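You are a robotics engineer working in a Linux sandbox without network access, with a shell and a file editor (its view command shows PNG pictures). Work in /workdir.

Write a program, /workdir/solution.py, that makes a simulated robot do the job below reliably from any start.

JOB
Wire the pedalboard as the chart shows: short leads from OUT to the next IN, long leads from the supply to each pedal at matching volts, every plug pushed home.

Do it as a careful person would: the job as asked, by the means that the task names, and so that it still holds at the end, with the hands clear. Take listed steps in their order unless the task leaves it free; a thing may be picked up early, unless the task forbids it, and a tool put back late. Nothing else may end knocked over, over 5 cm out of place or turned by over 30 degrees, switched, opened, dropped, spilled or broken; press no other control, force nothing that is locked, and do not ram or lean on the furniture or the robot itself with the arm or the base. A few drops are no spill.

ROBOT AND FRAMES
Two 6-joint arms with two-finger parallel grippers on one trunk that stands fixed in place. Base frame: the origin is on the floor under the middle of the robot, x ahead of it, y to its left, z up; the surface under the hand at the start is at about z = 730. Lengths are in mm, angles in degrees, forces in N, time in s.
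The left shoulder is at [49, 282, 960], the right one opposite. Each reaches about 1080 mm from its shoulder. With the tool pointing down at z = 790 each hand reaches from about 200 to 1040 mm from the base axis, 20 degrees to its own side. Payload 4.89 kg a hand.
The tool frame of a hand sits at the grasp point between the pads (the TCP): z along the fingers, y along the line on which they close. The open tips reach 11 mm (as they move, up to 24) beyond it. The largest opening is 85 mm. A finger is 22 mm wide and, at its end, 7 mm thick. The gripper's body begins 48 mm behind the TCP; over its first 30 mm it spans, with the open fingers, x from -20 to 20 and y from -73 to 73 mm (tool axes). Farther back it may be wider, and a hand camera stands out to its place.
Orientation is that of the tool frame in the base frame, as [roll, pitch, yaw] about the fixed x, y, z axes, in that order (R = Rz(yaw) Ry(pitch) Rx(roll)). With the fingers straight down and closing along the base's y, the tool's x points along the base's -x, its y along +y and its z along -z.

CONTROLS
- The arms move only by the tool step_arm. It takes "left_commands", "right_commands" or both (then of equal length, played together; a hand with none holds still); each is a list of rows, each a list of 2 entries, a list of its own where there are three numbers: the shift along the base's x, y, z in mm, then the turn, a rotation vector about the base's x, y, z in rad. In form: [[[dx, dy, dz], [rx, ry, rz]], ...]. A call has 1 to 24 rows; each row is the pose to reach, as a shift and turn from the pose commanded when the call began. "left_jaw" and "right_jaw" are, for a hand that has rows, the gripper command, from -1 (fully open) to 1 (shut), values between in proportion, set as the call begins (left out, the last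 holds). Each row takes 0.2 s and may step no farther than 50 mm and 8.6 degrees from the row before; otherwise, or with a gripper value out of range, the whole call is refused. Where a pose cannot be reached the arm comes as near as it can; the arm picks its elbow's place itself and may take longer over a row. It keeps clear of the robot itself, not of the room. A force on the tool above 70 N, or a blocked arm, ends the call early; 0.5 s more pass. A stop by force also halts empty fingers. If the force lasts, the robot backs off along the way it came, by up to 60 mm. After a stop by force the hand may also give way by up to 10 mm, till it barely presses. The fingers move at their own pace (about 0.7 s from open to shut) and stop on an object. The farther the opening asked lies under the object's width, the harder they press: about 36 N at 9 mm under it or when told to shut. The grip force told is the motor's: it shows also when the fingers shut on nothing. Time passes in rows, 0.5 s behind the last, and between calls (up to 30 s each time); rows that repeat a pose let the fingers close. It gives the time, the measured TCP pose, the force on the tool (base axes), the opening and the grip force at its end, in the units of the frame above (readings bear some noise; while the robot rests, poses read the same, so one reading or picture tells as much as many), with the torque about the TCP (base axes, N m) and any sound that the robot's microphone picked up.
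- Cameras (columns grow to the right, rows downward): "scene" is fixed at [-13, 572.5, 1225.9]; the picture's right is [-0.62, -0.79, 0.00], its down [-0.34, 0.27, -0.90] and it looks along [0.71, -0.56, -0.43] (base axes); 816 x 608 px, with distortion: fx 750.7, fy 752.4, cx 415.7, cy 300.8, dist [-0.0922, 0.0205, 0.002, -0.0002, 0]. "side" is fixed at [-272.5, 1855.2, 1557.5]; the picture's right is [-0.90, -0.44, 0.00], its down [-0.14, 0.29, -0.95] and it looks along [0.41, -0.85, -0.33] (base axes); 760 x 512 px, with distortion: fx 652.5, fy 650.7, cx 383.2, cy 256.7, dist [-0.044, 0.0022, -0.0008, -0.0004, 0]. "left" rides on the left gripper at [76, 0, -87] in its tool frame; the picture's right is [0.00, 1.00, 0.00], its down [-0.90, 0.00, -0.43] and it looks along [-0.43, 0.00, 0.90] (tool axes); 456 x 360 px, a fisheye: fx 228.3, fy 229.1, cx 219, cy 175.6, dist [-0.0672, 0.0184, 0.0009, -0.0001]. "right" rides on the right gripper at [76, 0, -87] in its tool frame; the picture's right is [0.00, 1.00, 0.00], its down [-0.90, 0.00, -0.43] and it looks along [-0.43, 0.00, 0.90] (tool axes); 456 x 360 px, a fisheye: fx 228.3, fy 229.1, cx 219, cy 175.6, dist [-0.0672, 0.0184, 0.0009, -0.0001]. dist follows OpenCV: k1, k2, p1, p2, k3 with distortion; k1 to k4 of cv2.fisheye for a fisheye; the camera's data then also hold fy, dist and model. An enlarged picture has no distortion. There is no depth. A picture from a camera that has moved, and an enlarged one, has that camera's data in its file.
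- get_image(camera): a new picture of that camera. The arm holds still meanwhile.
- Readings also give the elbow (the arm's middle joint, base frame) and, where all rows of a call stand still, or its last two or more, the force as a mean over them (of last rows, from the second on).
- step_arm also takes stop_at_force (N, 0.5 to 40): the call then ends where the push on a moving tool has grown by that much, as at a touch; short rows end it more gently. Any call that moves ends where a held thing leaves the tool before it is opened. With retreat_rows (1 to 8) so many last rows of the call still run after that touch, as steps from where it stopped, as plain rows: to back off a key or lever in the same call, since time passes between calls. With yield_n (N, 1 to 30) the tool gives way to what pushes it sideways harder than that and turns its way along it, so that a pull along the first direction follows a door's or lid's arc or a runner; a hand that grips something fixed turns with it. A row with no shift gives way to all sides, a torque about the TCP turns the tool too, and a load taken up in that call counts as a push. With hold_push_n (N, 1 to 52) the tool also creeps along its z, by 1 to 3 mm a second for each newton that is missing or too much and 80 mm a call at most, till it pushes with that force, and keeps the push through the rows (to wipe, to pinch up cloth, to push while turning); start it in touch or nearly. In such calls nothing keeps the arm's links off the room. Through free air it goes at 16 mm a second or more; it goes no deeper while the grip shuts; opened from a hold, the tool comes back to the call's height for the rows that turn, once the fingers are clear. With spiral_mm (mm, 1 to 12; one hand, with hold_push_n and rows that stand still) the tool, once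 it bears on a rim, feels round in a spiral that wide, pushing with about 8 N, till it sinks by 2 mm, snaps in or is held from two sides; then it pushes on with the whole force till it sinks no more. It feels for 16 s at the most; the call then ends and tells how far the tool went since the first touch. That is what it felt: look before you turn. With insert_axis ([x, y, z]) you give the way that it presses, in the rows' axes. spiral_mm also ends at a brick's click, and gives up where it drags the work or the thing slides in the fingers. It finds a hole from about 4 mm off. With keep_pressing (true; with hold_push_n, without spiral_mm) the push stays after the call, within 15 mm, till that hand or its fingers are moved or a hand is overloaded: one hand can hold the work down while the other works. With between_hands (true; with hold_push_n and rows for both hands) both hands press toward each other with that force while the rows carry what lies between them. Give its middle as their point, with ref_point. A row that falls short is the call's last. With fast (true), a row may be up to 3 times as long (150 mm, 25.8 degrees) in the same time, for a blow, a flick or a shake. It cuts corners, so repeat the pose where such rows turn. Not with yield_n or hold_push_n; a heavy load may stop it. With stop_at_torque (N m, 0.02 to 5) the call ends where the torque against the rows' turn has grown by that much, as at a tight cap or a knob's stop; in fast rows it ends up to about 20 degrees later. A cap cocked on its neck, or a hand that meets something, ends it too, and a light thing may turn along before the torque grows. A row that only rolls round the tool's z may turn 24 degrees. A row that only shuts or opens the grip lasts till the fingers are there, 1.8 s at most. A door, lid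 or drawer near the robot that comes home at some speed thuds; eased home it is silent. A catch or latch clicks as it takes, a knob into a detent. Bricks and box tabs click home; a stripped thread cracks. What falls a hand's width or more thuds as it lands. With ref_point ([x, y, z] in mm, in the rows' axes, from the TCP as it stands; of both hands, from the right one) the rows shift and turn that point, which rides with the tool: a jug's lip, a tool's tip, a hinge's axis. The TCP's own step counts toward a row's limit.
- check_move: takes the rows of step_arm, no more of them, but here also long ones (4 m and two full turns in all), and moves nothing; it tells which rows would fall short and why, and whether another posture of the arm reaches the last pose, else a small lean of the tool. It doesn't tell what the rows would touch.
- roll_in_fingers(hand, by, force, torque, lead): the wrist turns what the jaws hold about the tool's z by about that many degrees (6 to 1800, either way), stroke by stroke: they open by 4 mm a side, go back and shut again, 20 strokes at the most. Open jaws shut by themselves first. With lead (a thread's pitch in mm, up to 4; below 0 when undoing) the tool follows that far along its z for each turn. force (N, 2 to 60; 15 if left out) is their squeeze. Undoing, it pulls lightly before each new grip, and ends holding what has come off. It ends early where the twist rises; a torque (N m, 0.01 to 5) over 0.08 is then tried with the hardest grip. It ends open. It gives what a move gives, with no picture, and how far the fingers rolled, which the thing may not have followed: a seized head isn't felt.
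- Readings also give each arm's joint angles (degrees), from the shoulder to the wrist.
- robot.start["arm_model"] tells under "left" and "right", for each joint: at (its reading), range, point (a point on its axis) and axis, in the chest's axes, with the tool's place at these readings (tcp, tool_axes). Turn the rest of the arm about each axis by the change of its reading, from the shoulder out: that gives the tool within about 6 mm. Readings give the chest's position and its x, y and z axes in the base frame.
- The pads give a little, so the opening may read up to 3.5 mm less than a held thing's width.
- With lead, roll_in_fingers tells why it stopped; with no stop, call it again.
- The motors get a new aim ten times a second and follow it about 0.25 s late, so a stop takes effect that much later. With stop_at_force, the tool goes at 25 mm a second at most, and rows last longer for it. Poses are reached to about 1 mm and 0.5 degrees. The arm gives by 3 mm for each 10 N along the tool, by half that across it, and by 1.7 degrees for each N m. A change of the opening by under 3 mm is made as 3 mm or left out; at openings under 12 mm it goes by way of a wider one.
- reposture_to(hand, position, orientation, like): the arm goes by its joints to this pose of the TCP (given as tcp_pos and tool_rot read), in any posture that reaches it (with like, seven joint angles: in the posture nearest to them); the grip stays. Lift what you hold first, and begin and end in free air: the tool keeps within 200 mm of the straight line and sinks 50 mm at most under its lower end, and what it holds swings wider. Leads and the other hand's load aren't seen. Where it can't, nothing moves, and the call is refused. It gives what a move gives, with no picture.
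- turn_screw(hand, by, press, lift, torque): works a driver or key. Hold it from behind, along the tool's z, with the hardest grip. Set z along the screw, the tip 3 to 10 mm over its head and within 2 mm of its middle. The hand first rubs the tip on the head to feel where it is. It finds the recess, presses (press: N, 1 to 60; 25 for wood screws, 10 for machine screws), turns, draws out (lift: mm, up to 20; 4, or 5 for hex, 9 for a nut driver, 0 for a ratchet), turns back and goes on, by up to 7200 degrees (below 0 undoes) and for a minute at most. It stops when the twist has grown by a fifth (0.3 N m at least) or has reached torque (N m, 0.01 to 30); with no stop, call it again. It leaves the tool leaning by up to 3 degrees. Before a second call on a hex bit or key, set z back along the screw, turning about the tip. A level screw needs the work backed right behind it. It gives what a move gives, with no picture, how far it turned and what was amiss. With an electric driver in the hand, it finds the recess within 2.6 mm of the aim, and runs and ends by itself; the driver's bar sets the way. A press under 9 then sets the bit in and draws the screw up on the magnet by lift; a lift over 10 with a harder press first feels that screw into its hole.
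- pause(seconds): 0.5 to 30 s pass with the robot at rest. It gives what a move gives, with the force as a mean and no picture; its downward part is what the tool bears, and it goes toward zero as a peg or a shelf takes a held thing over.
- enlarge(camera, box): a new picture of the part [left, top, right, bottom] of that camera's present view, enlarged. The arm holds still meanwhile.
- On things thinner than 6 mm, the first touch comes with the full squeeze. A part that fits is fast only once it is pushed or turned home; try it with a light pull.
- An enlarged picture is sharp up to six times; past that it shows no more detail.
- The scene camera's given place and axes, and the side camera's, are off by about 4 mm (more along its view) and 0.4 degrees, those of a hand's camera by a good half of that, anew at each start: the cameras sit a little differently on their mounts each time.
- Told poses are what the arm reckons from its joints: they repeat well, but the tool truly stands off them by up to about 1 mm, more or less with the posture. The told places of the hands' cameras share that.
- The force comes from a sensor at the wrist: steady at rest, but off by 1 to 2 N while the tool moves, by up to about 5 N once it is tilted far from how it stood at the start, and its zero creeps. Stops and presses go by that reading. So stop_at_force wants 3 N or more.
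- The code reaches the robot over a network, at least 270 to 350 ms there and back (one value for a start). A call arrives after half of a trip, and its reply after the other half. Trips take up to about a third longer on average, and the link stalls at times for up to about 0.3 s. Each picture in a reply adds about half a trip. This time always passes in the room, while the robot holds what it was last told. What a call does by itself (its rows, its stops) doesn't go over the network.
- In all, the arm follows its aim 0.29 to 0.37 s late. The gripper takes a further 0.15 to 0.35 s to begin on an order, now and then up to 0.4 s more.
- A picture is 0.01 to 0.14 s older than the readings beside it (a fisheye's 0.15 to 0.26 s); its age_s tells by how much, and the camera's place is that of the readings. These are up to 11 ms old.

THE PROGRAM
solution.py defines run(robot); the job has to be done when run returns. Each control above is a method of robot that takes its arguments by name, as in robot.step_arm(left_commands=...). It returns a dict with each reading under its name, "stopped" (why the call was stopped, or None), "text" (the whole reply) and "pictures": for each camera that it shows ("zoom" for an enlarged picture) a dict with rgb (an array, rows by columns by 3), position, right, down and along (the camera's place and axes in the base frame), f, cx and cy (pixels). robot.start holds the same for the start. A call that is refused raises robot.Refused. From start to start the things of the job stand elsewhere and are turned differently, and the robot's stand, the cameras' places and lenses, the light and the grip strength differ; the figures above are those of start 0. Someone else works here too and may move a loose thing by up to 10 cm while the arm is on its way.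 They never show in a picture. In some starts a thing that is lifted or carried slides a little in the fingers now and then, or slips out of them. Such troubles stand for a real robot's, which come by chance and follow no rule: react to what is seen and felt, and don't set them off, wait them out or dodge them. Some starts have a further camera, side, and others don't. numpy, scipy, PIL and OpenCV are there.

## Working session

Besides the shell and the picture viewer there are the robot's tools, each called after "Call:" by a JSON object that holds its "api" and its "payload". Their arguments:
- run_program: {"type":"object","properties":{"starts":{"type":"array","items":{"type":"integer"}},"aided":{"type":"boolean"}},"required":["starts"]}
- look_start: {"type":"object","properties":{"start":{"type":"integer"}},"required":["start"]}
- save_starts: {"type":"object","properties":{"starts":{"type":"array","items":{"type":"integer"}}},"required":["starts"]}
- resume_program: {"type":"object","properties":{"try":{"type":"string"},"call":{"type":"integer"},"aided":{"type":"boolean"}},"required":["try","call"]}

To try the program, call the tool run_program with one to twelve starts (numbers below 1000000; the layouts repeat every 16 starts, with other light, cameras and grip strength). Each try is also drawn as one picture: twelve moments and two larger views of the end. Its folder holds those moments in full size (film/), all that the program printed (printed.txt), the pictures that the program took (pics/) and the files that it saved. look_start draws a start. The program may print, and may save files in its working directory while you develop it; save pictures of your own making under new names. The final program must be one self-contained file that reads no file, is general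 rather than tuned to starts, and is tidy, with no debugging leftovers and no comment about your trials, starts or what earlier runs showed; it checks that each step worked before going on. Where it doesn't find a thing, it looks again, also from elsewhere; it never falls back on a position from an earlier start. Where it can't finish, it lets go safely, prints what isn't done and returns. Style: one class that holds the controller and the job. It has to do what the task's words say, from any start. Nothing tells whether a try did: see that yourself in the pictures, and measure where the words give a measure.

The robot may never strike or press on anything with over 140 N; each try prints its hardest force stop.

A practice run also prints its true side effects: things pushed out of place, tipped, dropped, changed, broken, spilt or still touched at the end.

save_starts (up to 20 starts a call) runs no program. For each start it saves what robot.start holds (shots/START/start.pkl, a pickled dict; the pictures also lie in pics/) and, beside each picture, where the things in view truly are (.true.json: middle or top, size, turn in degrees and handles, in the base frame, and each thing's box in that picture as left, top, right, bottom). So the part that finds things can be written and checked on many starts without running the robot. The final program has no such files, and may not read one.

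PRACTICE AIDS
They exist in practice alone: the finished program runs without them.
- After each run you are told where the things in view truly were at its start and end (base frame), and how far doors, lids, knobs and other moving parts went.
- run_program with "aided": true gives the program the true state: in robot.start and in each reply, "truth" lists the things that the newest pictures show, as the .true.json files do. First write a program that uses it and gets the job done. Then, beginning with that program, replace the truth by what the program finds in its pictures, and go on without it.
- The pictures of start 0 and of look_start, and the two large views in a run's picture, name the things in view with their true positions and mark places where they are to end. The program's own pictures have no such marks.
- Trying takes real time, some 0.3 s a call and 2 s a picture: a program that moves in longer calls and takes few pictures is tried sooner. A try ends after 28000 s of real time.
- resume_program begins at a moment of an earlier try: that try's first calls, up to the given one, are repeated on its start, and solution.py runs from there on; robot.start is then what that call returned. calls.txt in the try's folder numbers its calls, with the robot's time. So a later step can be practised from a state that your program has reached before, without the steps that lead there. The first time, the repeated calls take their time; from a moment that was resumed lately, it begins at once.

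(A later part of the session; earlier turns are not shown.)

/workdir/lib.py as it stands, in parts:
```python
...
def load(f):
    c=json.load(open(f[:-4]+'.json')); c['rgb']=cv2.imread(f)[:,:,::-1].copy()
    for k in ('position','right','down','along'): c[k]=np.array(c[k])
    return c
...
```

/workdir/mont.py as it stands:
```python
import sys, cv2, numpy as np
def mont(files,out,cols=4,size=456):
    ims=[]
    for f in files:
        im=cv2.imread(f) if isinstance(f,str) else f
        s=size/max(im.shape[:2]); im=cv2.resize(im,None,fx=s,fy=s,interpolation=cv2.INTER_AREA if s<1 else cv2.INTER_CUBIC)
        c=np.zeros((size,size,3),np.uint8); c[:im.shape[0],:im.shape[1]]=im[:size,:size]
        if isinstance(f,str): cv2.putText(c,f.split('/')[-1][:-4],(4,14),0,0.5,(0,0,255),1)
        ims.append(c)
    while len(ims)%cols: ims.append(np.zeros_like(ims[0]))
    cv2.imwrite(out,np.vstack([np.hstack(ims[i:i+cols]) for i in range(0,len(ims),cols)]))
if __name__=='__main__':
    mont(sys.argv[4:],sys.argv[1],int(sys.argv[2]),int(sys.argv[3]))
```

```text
 by 41.0 mm and 10.0 degrees; no clear posture reaches the last pose from here)', 'truth': [{'name': 'red patch lead', 'centre': [684.0, 199.0, 733.0], 'corners': [[669.0, 115.0, 737.0], [669.0, 115.0, 737.0], [700.0, 282.0, 737.0], [700.0, 282.0, 737.0]], 'top_z': 737.0}, {'name': 'red patch plug', 'centre': [706.0, 315.0, 737.0], 'size': [14.0, 14.0, 68.0], 'yaw': 85.0, 'tilt': 90, 'foot_top_z': [730.0, 744.0]}, {'name': 'red patch plug', 'centre': [663.0, 83.0, 737.0], 'size': [14.0, 14.0, 68.0], 'yaw': 84.0, 'tilt': 90, 'foot_top_z': [730.0, 744.0]}, {'name': 'purple patch lead', 'centre': [659.0, -120.0, 733.0], 'corners': [[646.0, -36.0, 737.0], [671.0, -204.0, 737.0], [671.0, -204.0, 737.0], [646.0, -36.0, 737.0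]], 'top_z': 737.0}, {'name': 'purple patch plug', 'centre': [641.0, -4.0, 737.0], 'size': [14.0, 14.0, 68.0], 'yaw': 103.0, 'tilt': 90, 'foot_top_z': [730.0, 744.0]}, {'name': 'purple patch plug', 'centre': [675.0, -237.0, 737.0], 'size': [14.0, 14.0, 68.0], 'yaw': 105.0, 'tilt': 90, 'foot_top_z': [730.0, 744.0]}, {'name': 'black power lead', 'centre': [626.0, 17.0, 732.0], 'corners': [[628.0, 242.0, 736.0], [624.0, -208.0, 736.0], [624.0, -208.0, 736.0], [628.0, 242.0, 736.0]], 'top_z': 736.0}, {'name': 'black power plug', 'centre': [628.0, 262.0, 736.0], 'size': [12.0, 12.0, 44.0], 'yaw': 88.0, 'tilt': 90, 'foot_top_z': [730.0, 742.0]}, {'name': 'black power plug', 'centre': [624.0, -229.0, 736.0], 'size': [12.0, 12.0, 44.0], 'yaw': 82.0, 'tilt': 90, 'foot_top_z': [730.0, 742.0]}, {'name': 'white power lead', 'centre': [598.0, 150.0, 732.0], 'corners': [[596.0, 375.0, 736.0], [600.0, -75.0, 736.0], [600.0, -75.0, 736.0], [596.0, 375.0, 736.0]], 'top_z': 736.0}, {'name': 'white power plug', 'centre': [596.0, 396.0, 736.0], 'size': [12.0, 12.0, 44.0], 'yaw': 89.0, 'tilt': 90, 'foot_top_z': [730.0, 742.0]}, {'name': 'white power plug', 'centre': [600.0, -96.0, 736.0], 'size': [12.0, 12.0, 44.0], 'yaw': -138.0, 'tilt': 90, 'foot_top_z': [730.0, 742.0]}, {'name': 'yellow power lead', 'centre': [563.0, 8.0, 732.0], 'corners': [[540.0, 231.0, 736.0], [599.0, -214.0, 736.0], [599.0, -214.0, 736.0], [540.0, 231.0, 736.0]], 'top_z': 736.0}, {'name': 'yellow power plug', 'centre': [540.0, 252.0, 736.0], 'size': [12.0, 12.0, 44.0], 'yaw': 101.0, 'tilt': 90, 'foot_top_z': [730.0, 742.0]}, {'name': 'yellow power plug', 'centre': [603.0, -234.0, 736.0], 'size': [12.0, 12.0, 44.0], 'yaw': 101.0, 'tilt': 90, 'foot_top_z': [730.0, 742.0]}], 'pictures': {}}

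start 9: the program ran to its end; ended at 59 s after 44 calls; force stops 0; side effects: none; picture: runs/005_start9/film.png
truly, at the start (base frame, mm): red patch lead middle [737.0, 156.0, 733.0]; red patch plug middle [735.0, 274.0, 737.0], turned 97.0 degrees; red patch plug middle [740.0, 38.0, 737.0], turned 96.0 degrees; purple patch lead middle [706.0, -233.0, 733.0]; purple patch plug middle [695.0, -115.0, 737.0], turned 100.0 degrees; purple patch plug middle [716.0, -350.0, 737.0], turned 102.0 degrees; black power lead middle [637.0, 24.0, 733.0]; black power plug middle [591.0, 264.0, 736.0], turned 134.0 degrees; black power plug middle [682.0, -218.0, 736.0], turned 93.0 degrees; white power lead middle [654.0, 93.0, 732.0]; white power plug middle [683.0, 334.0, 736.0], turned 94.0 degrees; white power plug middle [612.0, -142.0, 736.0], turned 53.0 degrees; yellow power lead middle [554.0, -28.0, 732.0]; yellow power plug middle [558.0, 218.0, 736.0], turned 89.0 degrees; yellow power plug middle [551.0, -273.0, 736.0], turned 107.0 degrees
truly, at the end (base frame, mm): red patch lead middle [737.0, 156.0, 733.0]; red patch plug middle [735.0, 274.0, 737.0], turned 97.0 degrees; red patch plug middle [740.0, 38.0, 737.0], turned 96.0 degrees; purple patch lead middle [706.0, -233.0, 733.0]; purple patch plug middle [695.0, -115.0, 737.0], turned 100.0 degrees; purple patch plug middle [716.0, -350.0, 737.0], turned 102.0 degrees; black power lead middle [637.0, 24.0, 733.0]; black power plug middle [591.0, 264.0, 736.0], turned 134.0 degrees; black power plug middle [682.0, -218.0, 736.0], turned 93.0 degrees; white power lead middle [654.0, 93.0, 732.0]; white power plug middle [683.0, 334.0, 736.0], turned 94.0 degrees; white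 power plug middle [612.0, -142.0, 736.0], turned 53.0 degrees; yellow power lead middle [544.0, 7.0, 732.0]; yellow power plug middle [540.0, 252.0, 736.0], turned 88.0 degrees; yellow power plug middle [553.0, -239.0, 736.0], turned 96.0 degrees
by 41.0 mm and 10.0 degrees; no clear posture reaches the last pose from here)', 'truth': [{'name': 'red patch lead', 'centre': [737.0, 156.0, 733.0], 'corners': [[735.0, 241.0, 737.0], [739.0, 71.0, 737.0], [739.0, 71.0, 737.0], [735.0, 241.0, 737.0]], 'top_z': 737.0}, {'name': 'red patch plug', 'centre': [735.0, 274.0, 737.0], 'size': [14.0, 14.0, 68.0], 'yaw': 97.0, 'tilt': 90, 'foot_top_z': [730.0, 744.0]}, {'name': 'red patch plug', 'centre': [740.0, 38.0, 737.0], 'size': [14.0, 14.0, 68.0], 'yaw': 96.0, 'tilt': 90, 'foot_top_z': [730.0, 744.0]}, {'name': 'purple patch lead', 'centre': [706.0, -233.0, 733.0], 'corners': [[698.0, -148.0, 737.0], [713.0, -318.0, 737.0], [713.0, -318.0, 737.0], [698.0, -148.0, 737.0]], 'top_z': 737.0}, {'name': 'purple patch plug', 'centre': [695.0, -115.0, 737.0], 'size': [14.0, 14.0, 68.0], 'yaw': 100.0, 'tilt': 90, 'foot_top_z': [730.0, 744.0]}, {'name': 'purple patch plug', 'centre': [716.0, -350.0, 737.0], 'size': [14.0, 14.0, 68.0], 'yaw': 102.0, 'tilt': 90, 'foot_top_z': [730.0, 744.0]}, {'name': 'black power lead', 'centre': [637.0, 24.0, 733.0], 'corners': [[595.0, 244.0, 736.0], [678.0, -197.0, 736.0], [678.0, -197.0, 736.0], [595.0, 244.0, 736.0]], 'top_z': 736.0}, {'name': 'black power plug', 'centre': [591.0, 264.0, 736.0], 'size': [12.0, 12.0, 44.0], 'yaw': 134.0, 'tilt': 90, 'foot_top_z': [730.0, 742.0]}, {'name': 'black power plug', 'centre': [682.0, -218.0, 736.0], 'size': [12.0, 12.0, 44.0], 'yaw': 93.0, 'tilt': 90, 'foot_top_z': [730.0, 742.0]}, {'name': 'white power lead',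 'centre': [654.0, 93.0, 732.0], 'corners': [[609.0, -121.0, 736.0], [609.0, -121.0, 736.0], [682.0, 313.0, 736.0], [682.0, 313.0, 736.0]], 'top_z': 736.0}, {'name': 'white power plug', 'centre': [683.0, 334.0, 736.0], 'size': [12.0, 12.0, 44.0], 'yaw': 94.0, 'tilt': 90, 'foot_top_z': [730.0, 742.0]}, {'name': 'white power plug', 'centre': [612.0, -142.0, 736.0], 'size': [12.0, 12.0, 44.0], 'yaw': 53.0, 'tilt': 90, 'foot_top_z': [730.0, 742.0]}, {'name': 'yellow power lead', 'centre': [544.0, 7.0, 732.0], 'corners': [[540.0, 231.0, 736.0], [552.0, -218.0, 736.0], [552.0, -218.0, 736.0], [540.0, 231.0, 736.0]], 'top_z': 736.0}, {'name': 'yellow power plug', 'centre': [540.0, 252.0, 736.0], 'size': [12.0, 12.0, 44.0], 'yaw': 88.0, 'tilt': 90, 'foot_top_z': [730.0, 742.0]}, {'name': 'yellow power plug', 'centre': [553.0, -239.0, 736.0], 'size': [12.0, 12.0, 44.0], 'yaw': 96.0, 'tilt': 90, 'foot_top_z': [730.0, 742.0]}], 'pictures': {}}

start 10: the program ran to its end; ended at 58 s after 44 calls; force stops 0; side effects: none; picture: runs/005_start10/film.png
truly, at the start (base frame, mm): red patch lead middle [685.0, 84.0, 733.0]; red patch plug middle [670.0, 201.0, 737.0], turned 102.0 degrees; red patch plug middle [704.0, -32.0, 737.0], turned 102.0 degrees; purple patch lead middle [671.0, -119.0, 733.0]; purple patch plug middle [655.0, -2.0, 737.0], turned 103.0 degrees; purple patch plug middle [687.0, -236.0, 737.0], turned 104.0 degrees; black power lead middle [621.0, -108.0, 732.0]; black power plug middle [625.0, 137.0, 736.0], turned 86.0 degrees; black power plug middle [616.0, -354.0, 736.0], turned 83.0 degrees; white power lead middle [667.0, 106.0, 732.0]; white power plug middle [636.0, 349.0, 736.0], turned 101.0 degrees; white power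 plug middle [706.0, -134.0, 736.0], turned 87.0 degrees; yellow power lead middle [574.0, 10.0, 732.0]; yellow power plug middle [558.0, 256.0, 736.0], turned 93.0 degrees; yellow power plug middle [590.0, -235.0, 736.0], turned 112.0 degrees; wiring chart middle [951.0, 20.0, 863.0], turned -90.0 degrees
truly, at the end (base frame, mm): red patch lead middle [685.0, 84.0, 733.0]; red patch plug middle [670.0, 201.0, 737.0], turned 102.0 degrees; red patch plug middle [704.0, -32.0, 737.0], turned 102.0 degrees; purple patch lead middle [671.0, -119.0, 733.0]; purple patch plug middle [655.0, -2.0, 737.0], turned 103.0 degrees; purple patch plug middle [687.0, -236.0, 737.0], turned 104.0 degrees; black power lead middle [621.0, -108.0, 732.0]; black power plug middle [625.0, 137.0, 736.0], turned 86.0 degrees; black power plug middle [616.0, -354.0, 736.0], turned 80.0 degrees; white power lead middle [667.0, 106.0, 732.0]; white power plug middle [636.0, 349.0, 736.0], turned 101.0 degrees; white power plug middle [706.0, -134.0, 736.0], turned 87.0 degrees; yellow power lead middle [559.0, 8.0, 732.0]; yellow power plug middle [540.0, 252.0, 736.0], turned 98.0 degrees; yellow power plug middle [596.0, -235.0, 736.0], turned 104.0 degrees
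by 41.0 mm and 10.0 degrees; no clear posture reaches the last pose from here)', 'truth': [{'name': 'red patch lead', 'centre': [685.0, 84.0, 733.0], 'corners': [[674.0, 168.0, 737.0], [698.0, 0.0, 737.0], [698.0, 0.0, 737.0], [674.0, 168.0, 737.0]], 'top_z': 737.0}, {'name': 'red patch plug', 'centre': [670.0, 201.0, 737.0], 'size': [14.0, 14.0, 68.0], 'yaw': 102.0, 'tilt': 90, 'foot_top_z': [730.0, 744.0]}, {'name': 'red patch plug', 'centre': [704.0, -32.0, 737.0], 'size': [14.0, 14.0, 68.0], 'yaw': 102.0, 'tilt': 90, 'foot_top_z': [730.0, 744.0]}, {'name': 'purple patch lead', 'centre': [671.0, -119.0, 733.0], 'corners': [[659.0, -35.0, 737.0], [682.0, -203.0, 737.0], [682.0, -203.0, 737.0], [659.0, -35.0, 737.0]], 'top_z': 737.0}, {'name': 'purple patch plug', 'centre': [655.0, -2.0, 737.0], 'size': [14.0, 14.0, 68.0], 'yaw': 103.0, 'tilt': 90, 'foot_top_z': [730.0, 744.0]}, {'name': 'purple patch plug', 'centre': [687.0, -236.0, 737.0], 'size': [14.0, 14.0, 68.0], 'yaw': 104.0, 'tilt': 90, 'foot_top_z': [730.0, 744.0]}, {'name': 'black power lead', 'centre': [621.0, -108.0, 732.0], 'corners': [[625.0, 116.0, 736.0], [616.0, -333.0, 736.0], [616.0, -333.0, 736.0], [625.0, 116.0, 736.0]], 'top_z': 736.0}, {'name': 'black power plug', 'centre': [625.0, 137.0, 736.0], 'size': [12.0, 12.0, 44.0], 'yaw': 86.0, 'tilt': 90, 'foot_top_z': [730.0, 742.0]}, {'name': 'black power plug', 'centre': [616.0, -354.0, 736.0], 'size': [12.0, 12.0, 44.0], 'yaw': 80.0, 'tilt': 90, 'foot_top_z': [730.0, 742.0]}, {'name': 'white power lead', 'centre': [667.0, 106.0, 732.0], 'corners': [[639.0, 329.0, 736.0], [698.0, -115.0, 736.0], [698.0, -115.0, 736.0], [639.0, 329.0, 736.0]], 'top_z': 736.0}, {'name': 'white power plug', 'centre': [636.0, 349.0, 736.0], 'size': [12.0, 12.0, 44.0], 'yaw':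 101.0, 'tilt': 90, 'foot_top_z': [730.0, 742.0]}, {'name': 'white power plug', 'centre': [706.0, -134.0, 736.0], 'size': [12.0, 12.0, 44.0], 'yaw': 87.0, 'tilt': 90, 'foot_top_z': [730.0, 742.0]}, {'name': 'yellow power lead', 'centre': [559.0, 8.0, 732.0], 'corners': [[540.0, 231.0, 736.0], [592.0, -214.0, 736.0], [592.0, -214.0, 736.0], [540.0, 231.0, 736.0]], 'top_z': 736.0}, {'name': 'yellow power plug', 'centre': [540.0, 252.0, 736.0], 'size': [12.0, 12.0, 44.0], 'yaw': 98.0, 'tilt': 90, 'foot_top_z': [730.0, 742.0]}, {'name': 'yellow power plug', 'centre': [596.0, -235.0, 736.0], 'size': [12.0, 12.0, 44.0], 'yaw': 104.0, 'tilt': 90, 'foot_top_z': [730.0, 742.0]}], 'pictures': {}}

start 11: the program ran to its end; ended at 62 s after 44 calls; force stops 0; side effects: none; picture: runs/005_start11/film.png
truly, at the start (base frame, mm): red patch lead middle [750.0, 210.0, 733.0]; red patch plug middle [782.0, 324.0, 737.0], turned 80.0 degrees; red patch plug middle [719.0, 96.0, 737.0], turned 79.0 degrees; purple patch lead middle [733.0, -145.0, 733.0]; purple patch plug middle [724.0, -27.0, 737.0], turned 99.0 degrees; purple patch plug middle [741.0, -263.0, 737.0], turned 100.0 degrees; black power lead middle [682.0, 106.0, 732.0]; black power plug middle [697.0, 352.0, 736.0], turned 83.0 degrees; black power plug middle [667.0, -139.0, 736.0], turned 81.0 degrees; white power lead middle [643.0, -33.0, 732.0]; white power plug middle [650.0, 213.0, 736.0], turned 85.0 degrees; white power plug middle [635.0, -278.0, 736.0], turned 83.0 degrees; yellow power lead middle [606.0, 106.0, 732.0]; yellow power plug middle [602.0, 352.0, 736.0], turned 90.0 degrees; yellow power plug middle [611.0, -140.0, 736.0], turned 109.0 degrees
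truly, at the end (base frame, mm): red patch lead middle [750.0, 210.0, 733.0]; red patch plug middle [782.0, 324.0, 737.0], turned 80.0 degrees; red patch plug middle [719.0, 96.0, 737.0], turned 79.0 degrees; purple patch lead middle [733.0, -145.0, 733.0]; purple patch plug middle [724.0, -27.0, 737.0], turned 99.0 degrees; purple patch plug middle [741.0, -263.0, 737.0], turned 100.0 degrees; black power lead middle [682.0, 106.0, 732.0]; black power plug middle [697.0, 352.0, 736.0], turned 83.0 degrees; black power plug middle [667.0, -139.0, 736.0], turned 81.0 degrees; white power lead middle [643.0, -33.0, 732.0]; white power plug middle [650.0, 213.0, 736.0], turned 87.0 degrees; white power plug middle [635.0, -278.0, 736.0], turned -7.0 degrees; yellow power lead middle [565.0, 39.0, 732.0]; yellow power plug middle [540.0, 255.0, 736.0], turned 167.0 degrees; yellow power plug middle [618.0, -173.0, 736.0], turned 127.0 degrees
truly, parts that move: mailer right inner wall turns from 90 (shut) to 0 (open) degrees: -0 at the start, -0 to -0 on the way, -0 at the end
 41.0 mm and 10.0 degrees; no clear posture reaches the last pose from here)', 'truth': [{'name': 'red patch lead', 'centre': [750.0, 210.0, 733.0], 'corners': [[728.0, 128.0, 737.0], [728.0, 128.0, 737.0], [773.0, 292.0, 737.0], [773.0, 292.0, 737.0]], 'top_z': 737.0}, {'name': 'red patch plug', 'centre': [782.0, 324.0, 737.0], 'size': [14.0, 14.0, 68.0], 'yaw': 80.0, 'tilt': 90, 'foot_top_z': [730.0, 744.0]}, {'name': 'red patch plug', 'centre': [719.0, 96.0, 737.0], 'size': [14.0, 14.0, 68.0], 'yaw': 79.0, 'tilt': 90, 'foot_top_z': [730.0, 744.0]}, {'name': 'purple patch lead', 'centre': [733.0, -145.0, 733.0], 'corners': [[727.0, -60.0, 737.0], [739.0, -230.0, 737.0], [739.0, -230.0, 737.0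], [727.0, -60.0, 737.0]], 'top_z': 737.0}, {'name': 'purple patch plug', 'centre': [724.0, -27.0, 737.0], 'size': [14.0, 14.0, 68.0], 'yaw': 99.0, 'tilt': 90, 'foot_top_z': [730.0, 744.0]}, {'name': 'purple patch plug', 'centre': [741.0, -263.0, 737.0], 'size': [14.0, 14.0, 68.0], 'yaw': 100.0, 'tilt': 90, 'foot_top_z': [730.0, 744.0]}, {'name': 'black power lead', 'centre': [682.0, 106.0, 732.0], 'corners': [[669.0, -118.0, 736.0], [669.0, -118.0, 736.0], [696.0, 331.0, 736.0], [696.0, 331.0, 736.0]], 'top_z': 736.0}, {'name': 'black power plug', 'centre': [697.0, 352.0, 736.0], 'size': [12.0, 12.0, 44.0], 'yaw': 83.0, 'tilt': 90, 'foot_top_z': [730.0, 742.0]}, {'name': 'black power plug', 'centre': [667.0, -139.0, 736.0], 'size': [12.0, 12.0, 44.0], 'yaw': 81.0, 'tilt': 90, 'foot_top_z': [730.0, 742.0]}, {'name': 'white power lead', 'centre': [643.0, -33.0, 732.0], 'corners': [[636.0, -258.0, 736.0], [636.0, -258.0, 736.0], [649.0, 192.0, 736.0], [649.0, 192.0, 736.0]], 'top_z': 736.0}, {'name': 'white power plug', 'centre': [650.0, 213.0, 736.0], 'size': [12.0, 12.0, 44.0], 'yaw': 87.0, 'tilt': 90, 'foot_top_z': [730.0, 742.0]}, {'name': 'white power plug', 'centre': [635.0, -278.0, 736.0], 'size': [12.0, 12.0, 44.0], 'yaw': -7.0, 'tilt': 90, 'foot_top_z': [730.0, 742.0]}, {'name': 'yellow power lead', 'centre': [565.0, 39.0, 732.0], 'corners': [[532.0, 235.0, 736.0], [626.0, -154.0, 736.0], [626.0, -154.0, 736.0], [532.0, 235.0, 736.0]], 'top_z': 736.0}, {'name': 'yellow power plug', 'centre': [540.0, 255.0, 736.0], 'size': [12.0, 12.0, 44.0], 'yaw': 167.0, 'tilt': 90, 'foot_top_z': [730.0, 742.0]}, {'name': 'yellow power plug', 'centre': [618.0, -173.0, 736.0], 'size': [12.0, 12.0, 44.0], 'yaw': 127.0, 'tilt': 90, 'foot_top_z': [730.0, 742.0]}], 'pictures': {}}

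start 12: the program ran to its end; ended at 57 s after 44 calls; force stops 0; side effects: none; picture: runs/005_start12/film.png
truly, at the start (base frame, mm): red patch lead middle [701.0, 233.0, 733.0]; red patch plug middle [691.0, 351.0, 737.0], turned 100.0 degrees; red patch plug middle [711.0, 116.0, 737.0], turned 99.0 degrees; purple patch lead middle [678.0, -158.0, 735.0]; purple patch plug middle [699.0, -42.0, 737.0], turned 80.0 degrees; purple patch plug middle [657.0, -274.0, 737.0], turned 81.0 degrees; black power lead middle [665.0, 24.0, 732.0]; black power plug middle [636.0, 268.0, 736.0], turned 67.0 degrees; black power plug middle [694.0, -220.0, 736.0], turned -174.0 degrees; white power lead middle [580.0, 116.0, 732.0]; white power plug middle [574.0, 359.0, 736.0], turned 91.0 degrees; white power plug middle [586.0, -127.0, 736.0], turned 82.0 degrees; yellow power lead middle [580.0, 45.0, 733.0]; yellow power plug middle [596.0, 290.0, 736.0], turned -2.0 degrees; yellow power plug middle [557.0, -199.0, 736.0], turned 115.0 degrees; wiring chart middle [951.0, 20.0, 863.0], turned -90.0 degrees
truly, at the end (base frame, mm): red patch lead middle [701.0, 233.0, 733.0]; red patch plug middle [691.0, 351.0, 737.0], turned 100.0 degrees; red patch plug middle [711.0, 116.0, 737.0], turned 99.0 degrees; purple patch lead middle [678.0, -158.0, 735.0]; purple patch plug middle [699.0, -42.0, 737.0], turned 80.0 degrees; purple patch plug middle [657.0, -274.0, 737.0], turned 81.0 degrees; black power lead middle [665.0, 24.0, 732.0]; black power plug middle [636.0, 268.0, 736.0], turned 67.0 degrees; black power plug middle [694.0, -220.0, 736.0], turned -174.0 degrees; white power lead middle [581.0, 115.0, 732.0]; white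 power plug middle [574.0, 359.0, 736.0], turned 138.0 degrees; white power plug middle [586.0, -128.0, 736.0], turned 82.0 degrees; yellow power lead middle [546.0, 8.0, 732.0]; yellow power plug middle [540.0, 253.0, 736.0], turned 121.0 degrees; yellow power plug middle [561.0, -237.0, 736.0], turned 119.0 degrees
1.0 mm and 10.0 degrees; no clear posture reaches the last pose from here)', 'truth': [{'name': 'red patch lead', 'centre': [701.0, 233.0, 733.0], 'corners': [[693.0, 318.0, 737.0], [708.0, 148.0, 737.0], [708.0, 148.0, 737.0], [693.0, 318.0, 737.0]], 'top_z': 737.0}, {'name': 'red patch plug', 'centre': [691.0, 351.0, 737.0], 'size': [14.0, 14.0, 68.0], 'yaw': 100.0, 'tilt': 90, 'foot_top_z': [730.0, 744.0]}, {'name': 'red patch plug', 'centre': [711.0, 116.0, 737.0], 'size': [14.0, 14.0, 68.0], 'yaw': 99.0, 'tilt': 90, 'foot_top_z': [730.0, 744.0]}, {'name': 'purple patch lead', 'centre': [678.0, -158.0, 735.0], 'corners': [[662.0, -241.0, 737.0], [662.0, -241.0, 737.0], [693.0, -74.0, 738.0], [693.0, -74.0, 738.0]], 'top_z': 738.0}, {'name': 'purple patch plug', 'centre': [699.0, -42.0, 737.0], 'size': [14.0, 14.0, 68.0], 'yaw': 80.0, 'tilt': 88, 'foot_top_z': [729.0, 745.0]}, {'name': 'purple patch plug', 'centre': [657.0, -274.0, 737.0], 'size': [14.0, 14.0, 68.0], 'yaw': 81.0, 'tilt': 90, 'foot_top_z': [730.0, 744.0]}, {'name': 'black power lead', 'centre': [665.0, 24.0, 732.0], 'corners': [[639.0, 247.0, 736.0], [691.0, -200.0, 736.0], [691.0, -200.0, 736.0], [639.0, 247.0, 736.0]], 'top_z': 736.0}, {'name': 'black power plug', 'centre': [636.0, 268.0, 736.0], 'size': [12.0, 12.0, 44.0], 'yaw': 67.0, 'tilt': 90, 'foot_top_z': [730.0, 742.0]}, {'name': 'black power plug', 'centre': [694.0, -220.0, 736.0], 'size': [12.0, 12.0, 44.0], 'yaw': -174.0, 'tilt':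 90, 'foot_top_z': [730.0, 742.0]}, {'name': 'white power lead', 'centre': [581.0, 115.0, 732.0], 'corners': [[572.0, 338.0, 736.0], [589.0, -108.0, 736.0], [589.0, -108.0, 736.0], [572.0, 338.0, 736.0]], 'top_z': 736.0}, {'name': 'white power plug', 'centre': [574.0, 359.0, 736.0], 'size': [12.0, 12.0, 44.0], 'yaw': 138.0, 'tilt': 90, 'foot_top_z': [730.0, 742.0]}, {'name': 'white power plug', 'centre': [586.0, -128.0, 736.0], 'size': [12.0, 12.0, 44.0], 'yaw': 82.0, 'tilt': 90, 'foot_top_z': [730.0, 742.0]}, {'name': 'yellow power lead', 'centre': [546.0, 8.0, 732.0], 'corners': [[540.0, 232.0, 736.0], [560.0, -217.0, 736.0], [560.0, -217.0, 736.0], [540.0, 232.0, 736.0]], 'top_z': 736.0}, {'name': 'yellow power plug', 'centre': [540.0, 253.0, 736.0], 'size': [12.0, 12.0, 44.0], 'yaw': 121.0, 'tilt': 90, 'foot_top_z': [730.0, 742.0]}, {'name': 'yellow power plug', 'centre': [561.0, -237.0, 736.0], 'size': [12.0, 12.0, 44.0], 'yaw': 119.0, 'tilt': 90, 'foot_top_z': [730.0, 742.0]}], 'pictures': {}}
```

```bash
cd /workdir
for i in 1 2 3 4 5 6 7 8 9 10 11 12; do echo "start $i"; grep REL runs/005_start$i/printed.txt | awk '{$1="";print}' | sed -n '1p;2p;4p;7p;10p' | tr '\n' '|'; echo; done; grep -n -i "stopped in" runs/005_start5/printed.txt | cut -c1-330; tail -1 runs/005_start1/printed.txt | cut -c1-700
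```

```text
start 1
 26.1 [-2. -0.2 20.2] [-1. 0. -0.] 90 12.1 30.7| 27.9 [-2.1 -0. 20.2] [-1. 0. -0.] 90 12.1 30.7| 34.3 [-2.6 0. 20.2] [-1. 0. 0.] 91 12.1 30.7| 43.2 [-2.7 0.4 20.6] [-1. 0.02 -0.05] 93 12.1 30.8| 52.2 [-2.4 -0.4 20.7] [-1. 0. -0.1] 95 12.1 30.9|
start 2
 26.8 [-2.4 0.2 19.6] [-1. -0. -0.] 90 11.9 30.7| 28.7 [-2.5 0.6 19.1] [-1. -0. -0.] 90 11.9 30.9| 35.0 [-3. -0.3 20.1] [-1. -0. -0.] 90 11.9 30.6| 44.3 [-2.7 -0.1 20. ] [-1. -0.02 0.05] 90 11.9 30.9| 53.8 [-2. -0.7 19.2] [-1. -0. -0.04] 91 11.9 30.7|
start 3
 26.7 [-2.2 -0.1 20.2] [-1. 0. -0.] 90 11.8 31.5| 28.5 [-2. 0.3 20.1] [-1. 0. -0.] 90 11.8 32.1| 34.7 [-2.5 -0.2 20.3] [-1. 0.01 0. ] 90 11.8 32.1| 43.9 [-2.3 0.1 19.9] [-1. -0.02 -0. ] 90 11.8 31.6| 53.1 [-2.1 0.2 20.3] [-1. 0. 0.] 90 11.8 32.4|
start 4
 25.4 [-2.3 0. 20.1] [-1. -0.05 0. ] 90 12.0 37.8| 27.2 [-2.2 -0. 20.1] [-1. 0. 0.] 90 12.0 38.2| 33.4 [-2.5 -0.1 20.4] [-1. 0.01 -0. ] 90 12.0 37.7| 42.4 [-1.9 0.5 20.1] [-1. -0.02 -0. ] 90 12.0 37.6| 51.5 [-2.5 0.1 20.2] [-1. -0. -0.] 90 12.0 37.6|
start 5
 25.7 [-1.9 2.3 29.9] [-1. 0. -0.] 90 0.0 23.6| 27.5 [-2. 0.1 63.9] [-1. 0. -0.] 90 0.0 25.4| 33.7 [ 18.5 -247.7 53.3] [-0.98 -0.18 -0.01] 90 0.0 26.0| 43.1 [-313.9 -31.7 73.9] [-0.65 0.76 0. ] 90 0.0 26.0| 52.4 [ 20.6 -247.1 53.4] [-0.98 -0.19 -0.01] 90 0.0 25.7|
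start 6
 27.4 [-1.8 -0. 19.7] [-1. 0. 0.] 90 12.0 26.2| 29.4 [-1.7 0.1 19.7] [-1. 0. 0.] 90 12.0 25.6| 35.6 [-1.9 -0.2 19.7] [-1. -0. -0.] 90 12.0 26.0| 45.0 [-2.3 -0.7 19.1] [-1. -0.02 -0.01] 90 12.0 25.8| 54.7 [-1.7 -0.1 19.9] [-1. -0. 0.] 90 12.0 25.9|
start 7
 26.9 [-2. -0. 20.1] [-1. 0. 0.] 90 12.0 37.0| 28.8 [-2. 0. 19.8] [-1. 0. 0.] 90 12.0 37.1| 34.8 [-1.6 -0.2 19.7] [-1. 0. -0.] 90 12.0 37.2| 44.2 [-2.2 0.3 20.6] [-1. 0.05 -0.01] 90 12.0 36.9| 53.6 [-2.6 -0.2 20.5] [-1. 0. -0.] 90 12.0 36.9|
start 8
 25.6 [-2.3 0.1 19.7] [-1. 0. 0.] 90 12.0 38.5| 27.4 [-2.6 0.4 20. ] [-1. 0. 0.05] 90 12.0 38.6| 33.5 [-2.4 0.4 20. ] [-1. -0. 0.05] 90 12.0 39.1| 42.6 [-2.3 0.2 19.6] [-1. 0.03 0. ] 90 12.0 38.8| 51.5 [-2. 0. 19.8] [-1. -0. -0.05] 92 12.0 38.7|
start 9
 27.1 [-2.1 0.1 20.5] [-1. 0. 0.] 90 12.0 30.0| 29.0 [-2.2 -0.1 20.4] [-1. 0. 0.] 90 12.0 29.9| 35.1 [-2.2 -0.3 19.8] [-1. 0. 0.] 90 12.0 30.0| 44.4 [-2.2 0.4 20.4] [-1. 0.02 -0. ] 90 12.0 29.8| 53.6 [-2.4 0. 20.7] [-1. -0. 0.] 90 12.0 29.8|
start 10
 25.7 [-2.4 -0.1 19.8] [-1. -0.04 -0. ] 90 12.1 32.6| 27.5 [-2.4 -0.4 19.1] [-1. -0.04 -0. ] 90 12.1 32.7| 33.6 [-2.3 0.5 19.8] [-1. 0. 0.] 90 12.1 32.7| 42.8 [-2. 0.2 19.5] [-1. 0.03 0. ] 90 12.1 33.1| 52.0 [-1.9 -0.8 19.3] [-1. -0. 0.01] 90 12.1 32.9|
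start 11
 28.2 [-2. -0. 19.8] [-1. 0. 0.] 90 12.0 28.6| 30.2 [-1.1 -0.5 19.8] [-1. 0. 0.] 90 12.0 28.7| 36.9 [-1.8 -0.9 19.8] [-1. -0. -0.01] 90 12.0 28.9| 46.7 [-1.7 0.1 19.9] [-1. 0.02 -0. ] 90 12.0 29.0| 56.3 [-2. -0.7 20.5] [-1. 0. -0.01] 91 12.0 28.3|
start 12
 24.9 [-2. 0.1 20. ] [-1. 0. 0.] 90 12.1 29.4| 26.7 [-2.2 -0.3 20. ] [-1. 0. 0.] 90 12.1 29.7| 32.8 [-2.8 0.3 19.6] [-1. 0. -0.] 90 12.1 30.2| 42.1 [-2.5 -0.1 20. ] [-1. -0.02 -0.01] 90 12.1 30.5| 51.2 [-2. 0.4 19.9] [-1. -0. -0.] 90 12.1 29.5|
9:move left [787.6 228.  756. ] -> [788.0, 227.9, 771.2] [-179.8, -0.1, -100.8] F [-3.4, -1.3, 2.5] M [0.14, -0.15, -0.03] gap 23.9 0.0 stopped in row 2 (left hand): the force on the tool passed its limit at 70 N (the readings are from after the stop); the commanded pose is now the measured one {'stops so far': '1, the hardest a
12:move left [787.6 228.  800. ] -> [786.9, 228.2, 799.9] [179.9, -0.2, -100.8] F [0.0, -0.1, -0.8] M [0.01, 0.0, -0.01] gap 0.0 25.4 stopped in row 2 (left hand): the held thing left the tool; the commanded pose is now the measured one {'stops so far': '1, the hardest at 70 N', 'stopped in row 2 (left hand)': 'the held thing le
{'stopped': None, 'text': 'left hand would fall short: row 1, 2 (row 1: joint 6 at its end (1 is at the shoulder); short by 41.0 mm and 10.0 degrees; no clear posture reaches the last pose from here)', 'left hand would fall short': 'row 1, 2 (row 1: joint 6 at its end (1 is at the shoulder); short by 41.0 mm and 10.0 degrees; no clear posture reaches the last pose from here)', 'truth': [{'name': 'red patch lead', 'centre': [666.0, 234.0, 733.0], 'corners': [[656.0, 150.0, 737.0], [656.0, 150.0, 737.0], [677.0, 319.0, 737.0], [677.0, 319.0, 737.0]], 'top_z': 737.0}, {'name': 'red patch plug', 'centre': [680.0, 351.0, 737.0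], 'size': [14.0, 14.0, 68.0], 'yaw': 89.0, 'tilt': 90, 'foot_top_z': [
```

```bash
cd /workdir && cat > t3.py <<'EOF'
from lib import *
from mont import mont
ims=[]
for s in range(1,13):
    L=pickle.load(open(f'runs/005_start{s}/log.pkl','rb'))
    ims+=[L[1]['pic']['rgb'][:,:,::-1],L[5]['pic']['rgb'][:,:,::-1]]
print(L[1]['pic']['rgb'].shape,L[1]['pic']['f'])
mont(ims,'v/m.png',6,320)
EOF
python3 t3.py
```

```text
(456, 456, 3) 313.6
```

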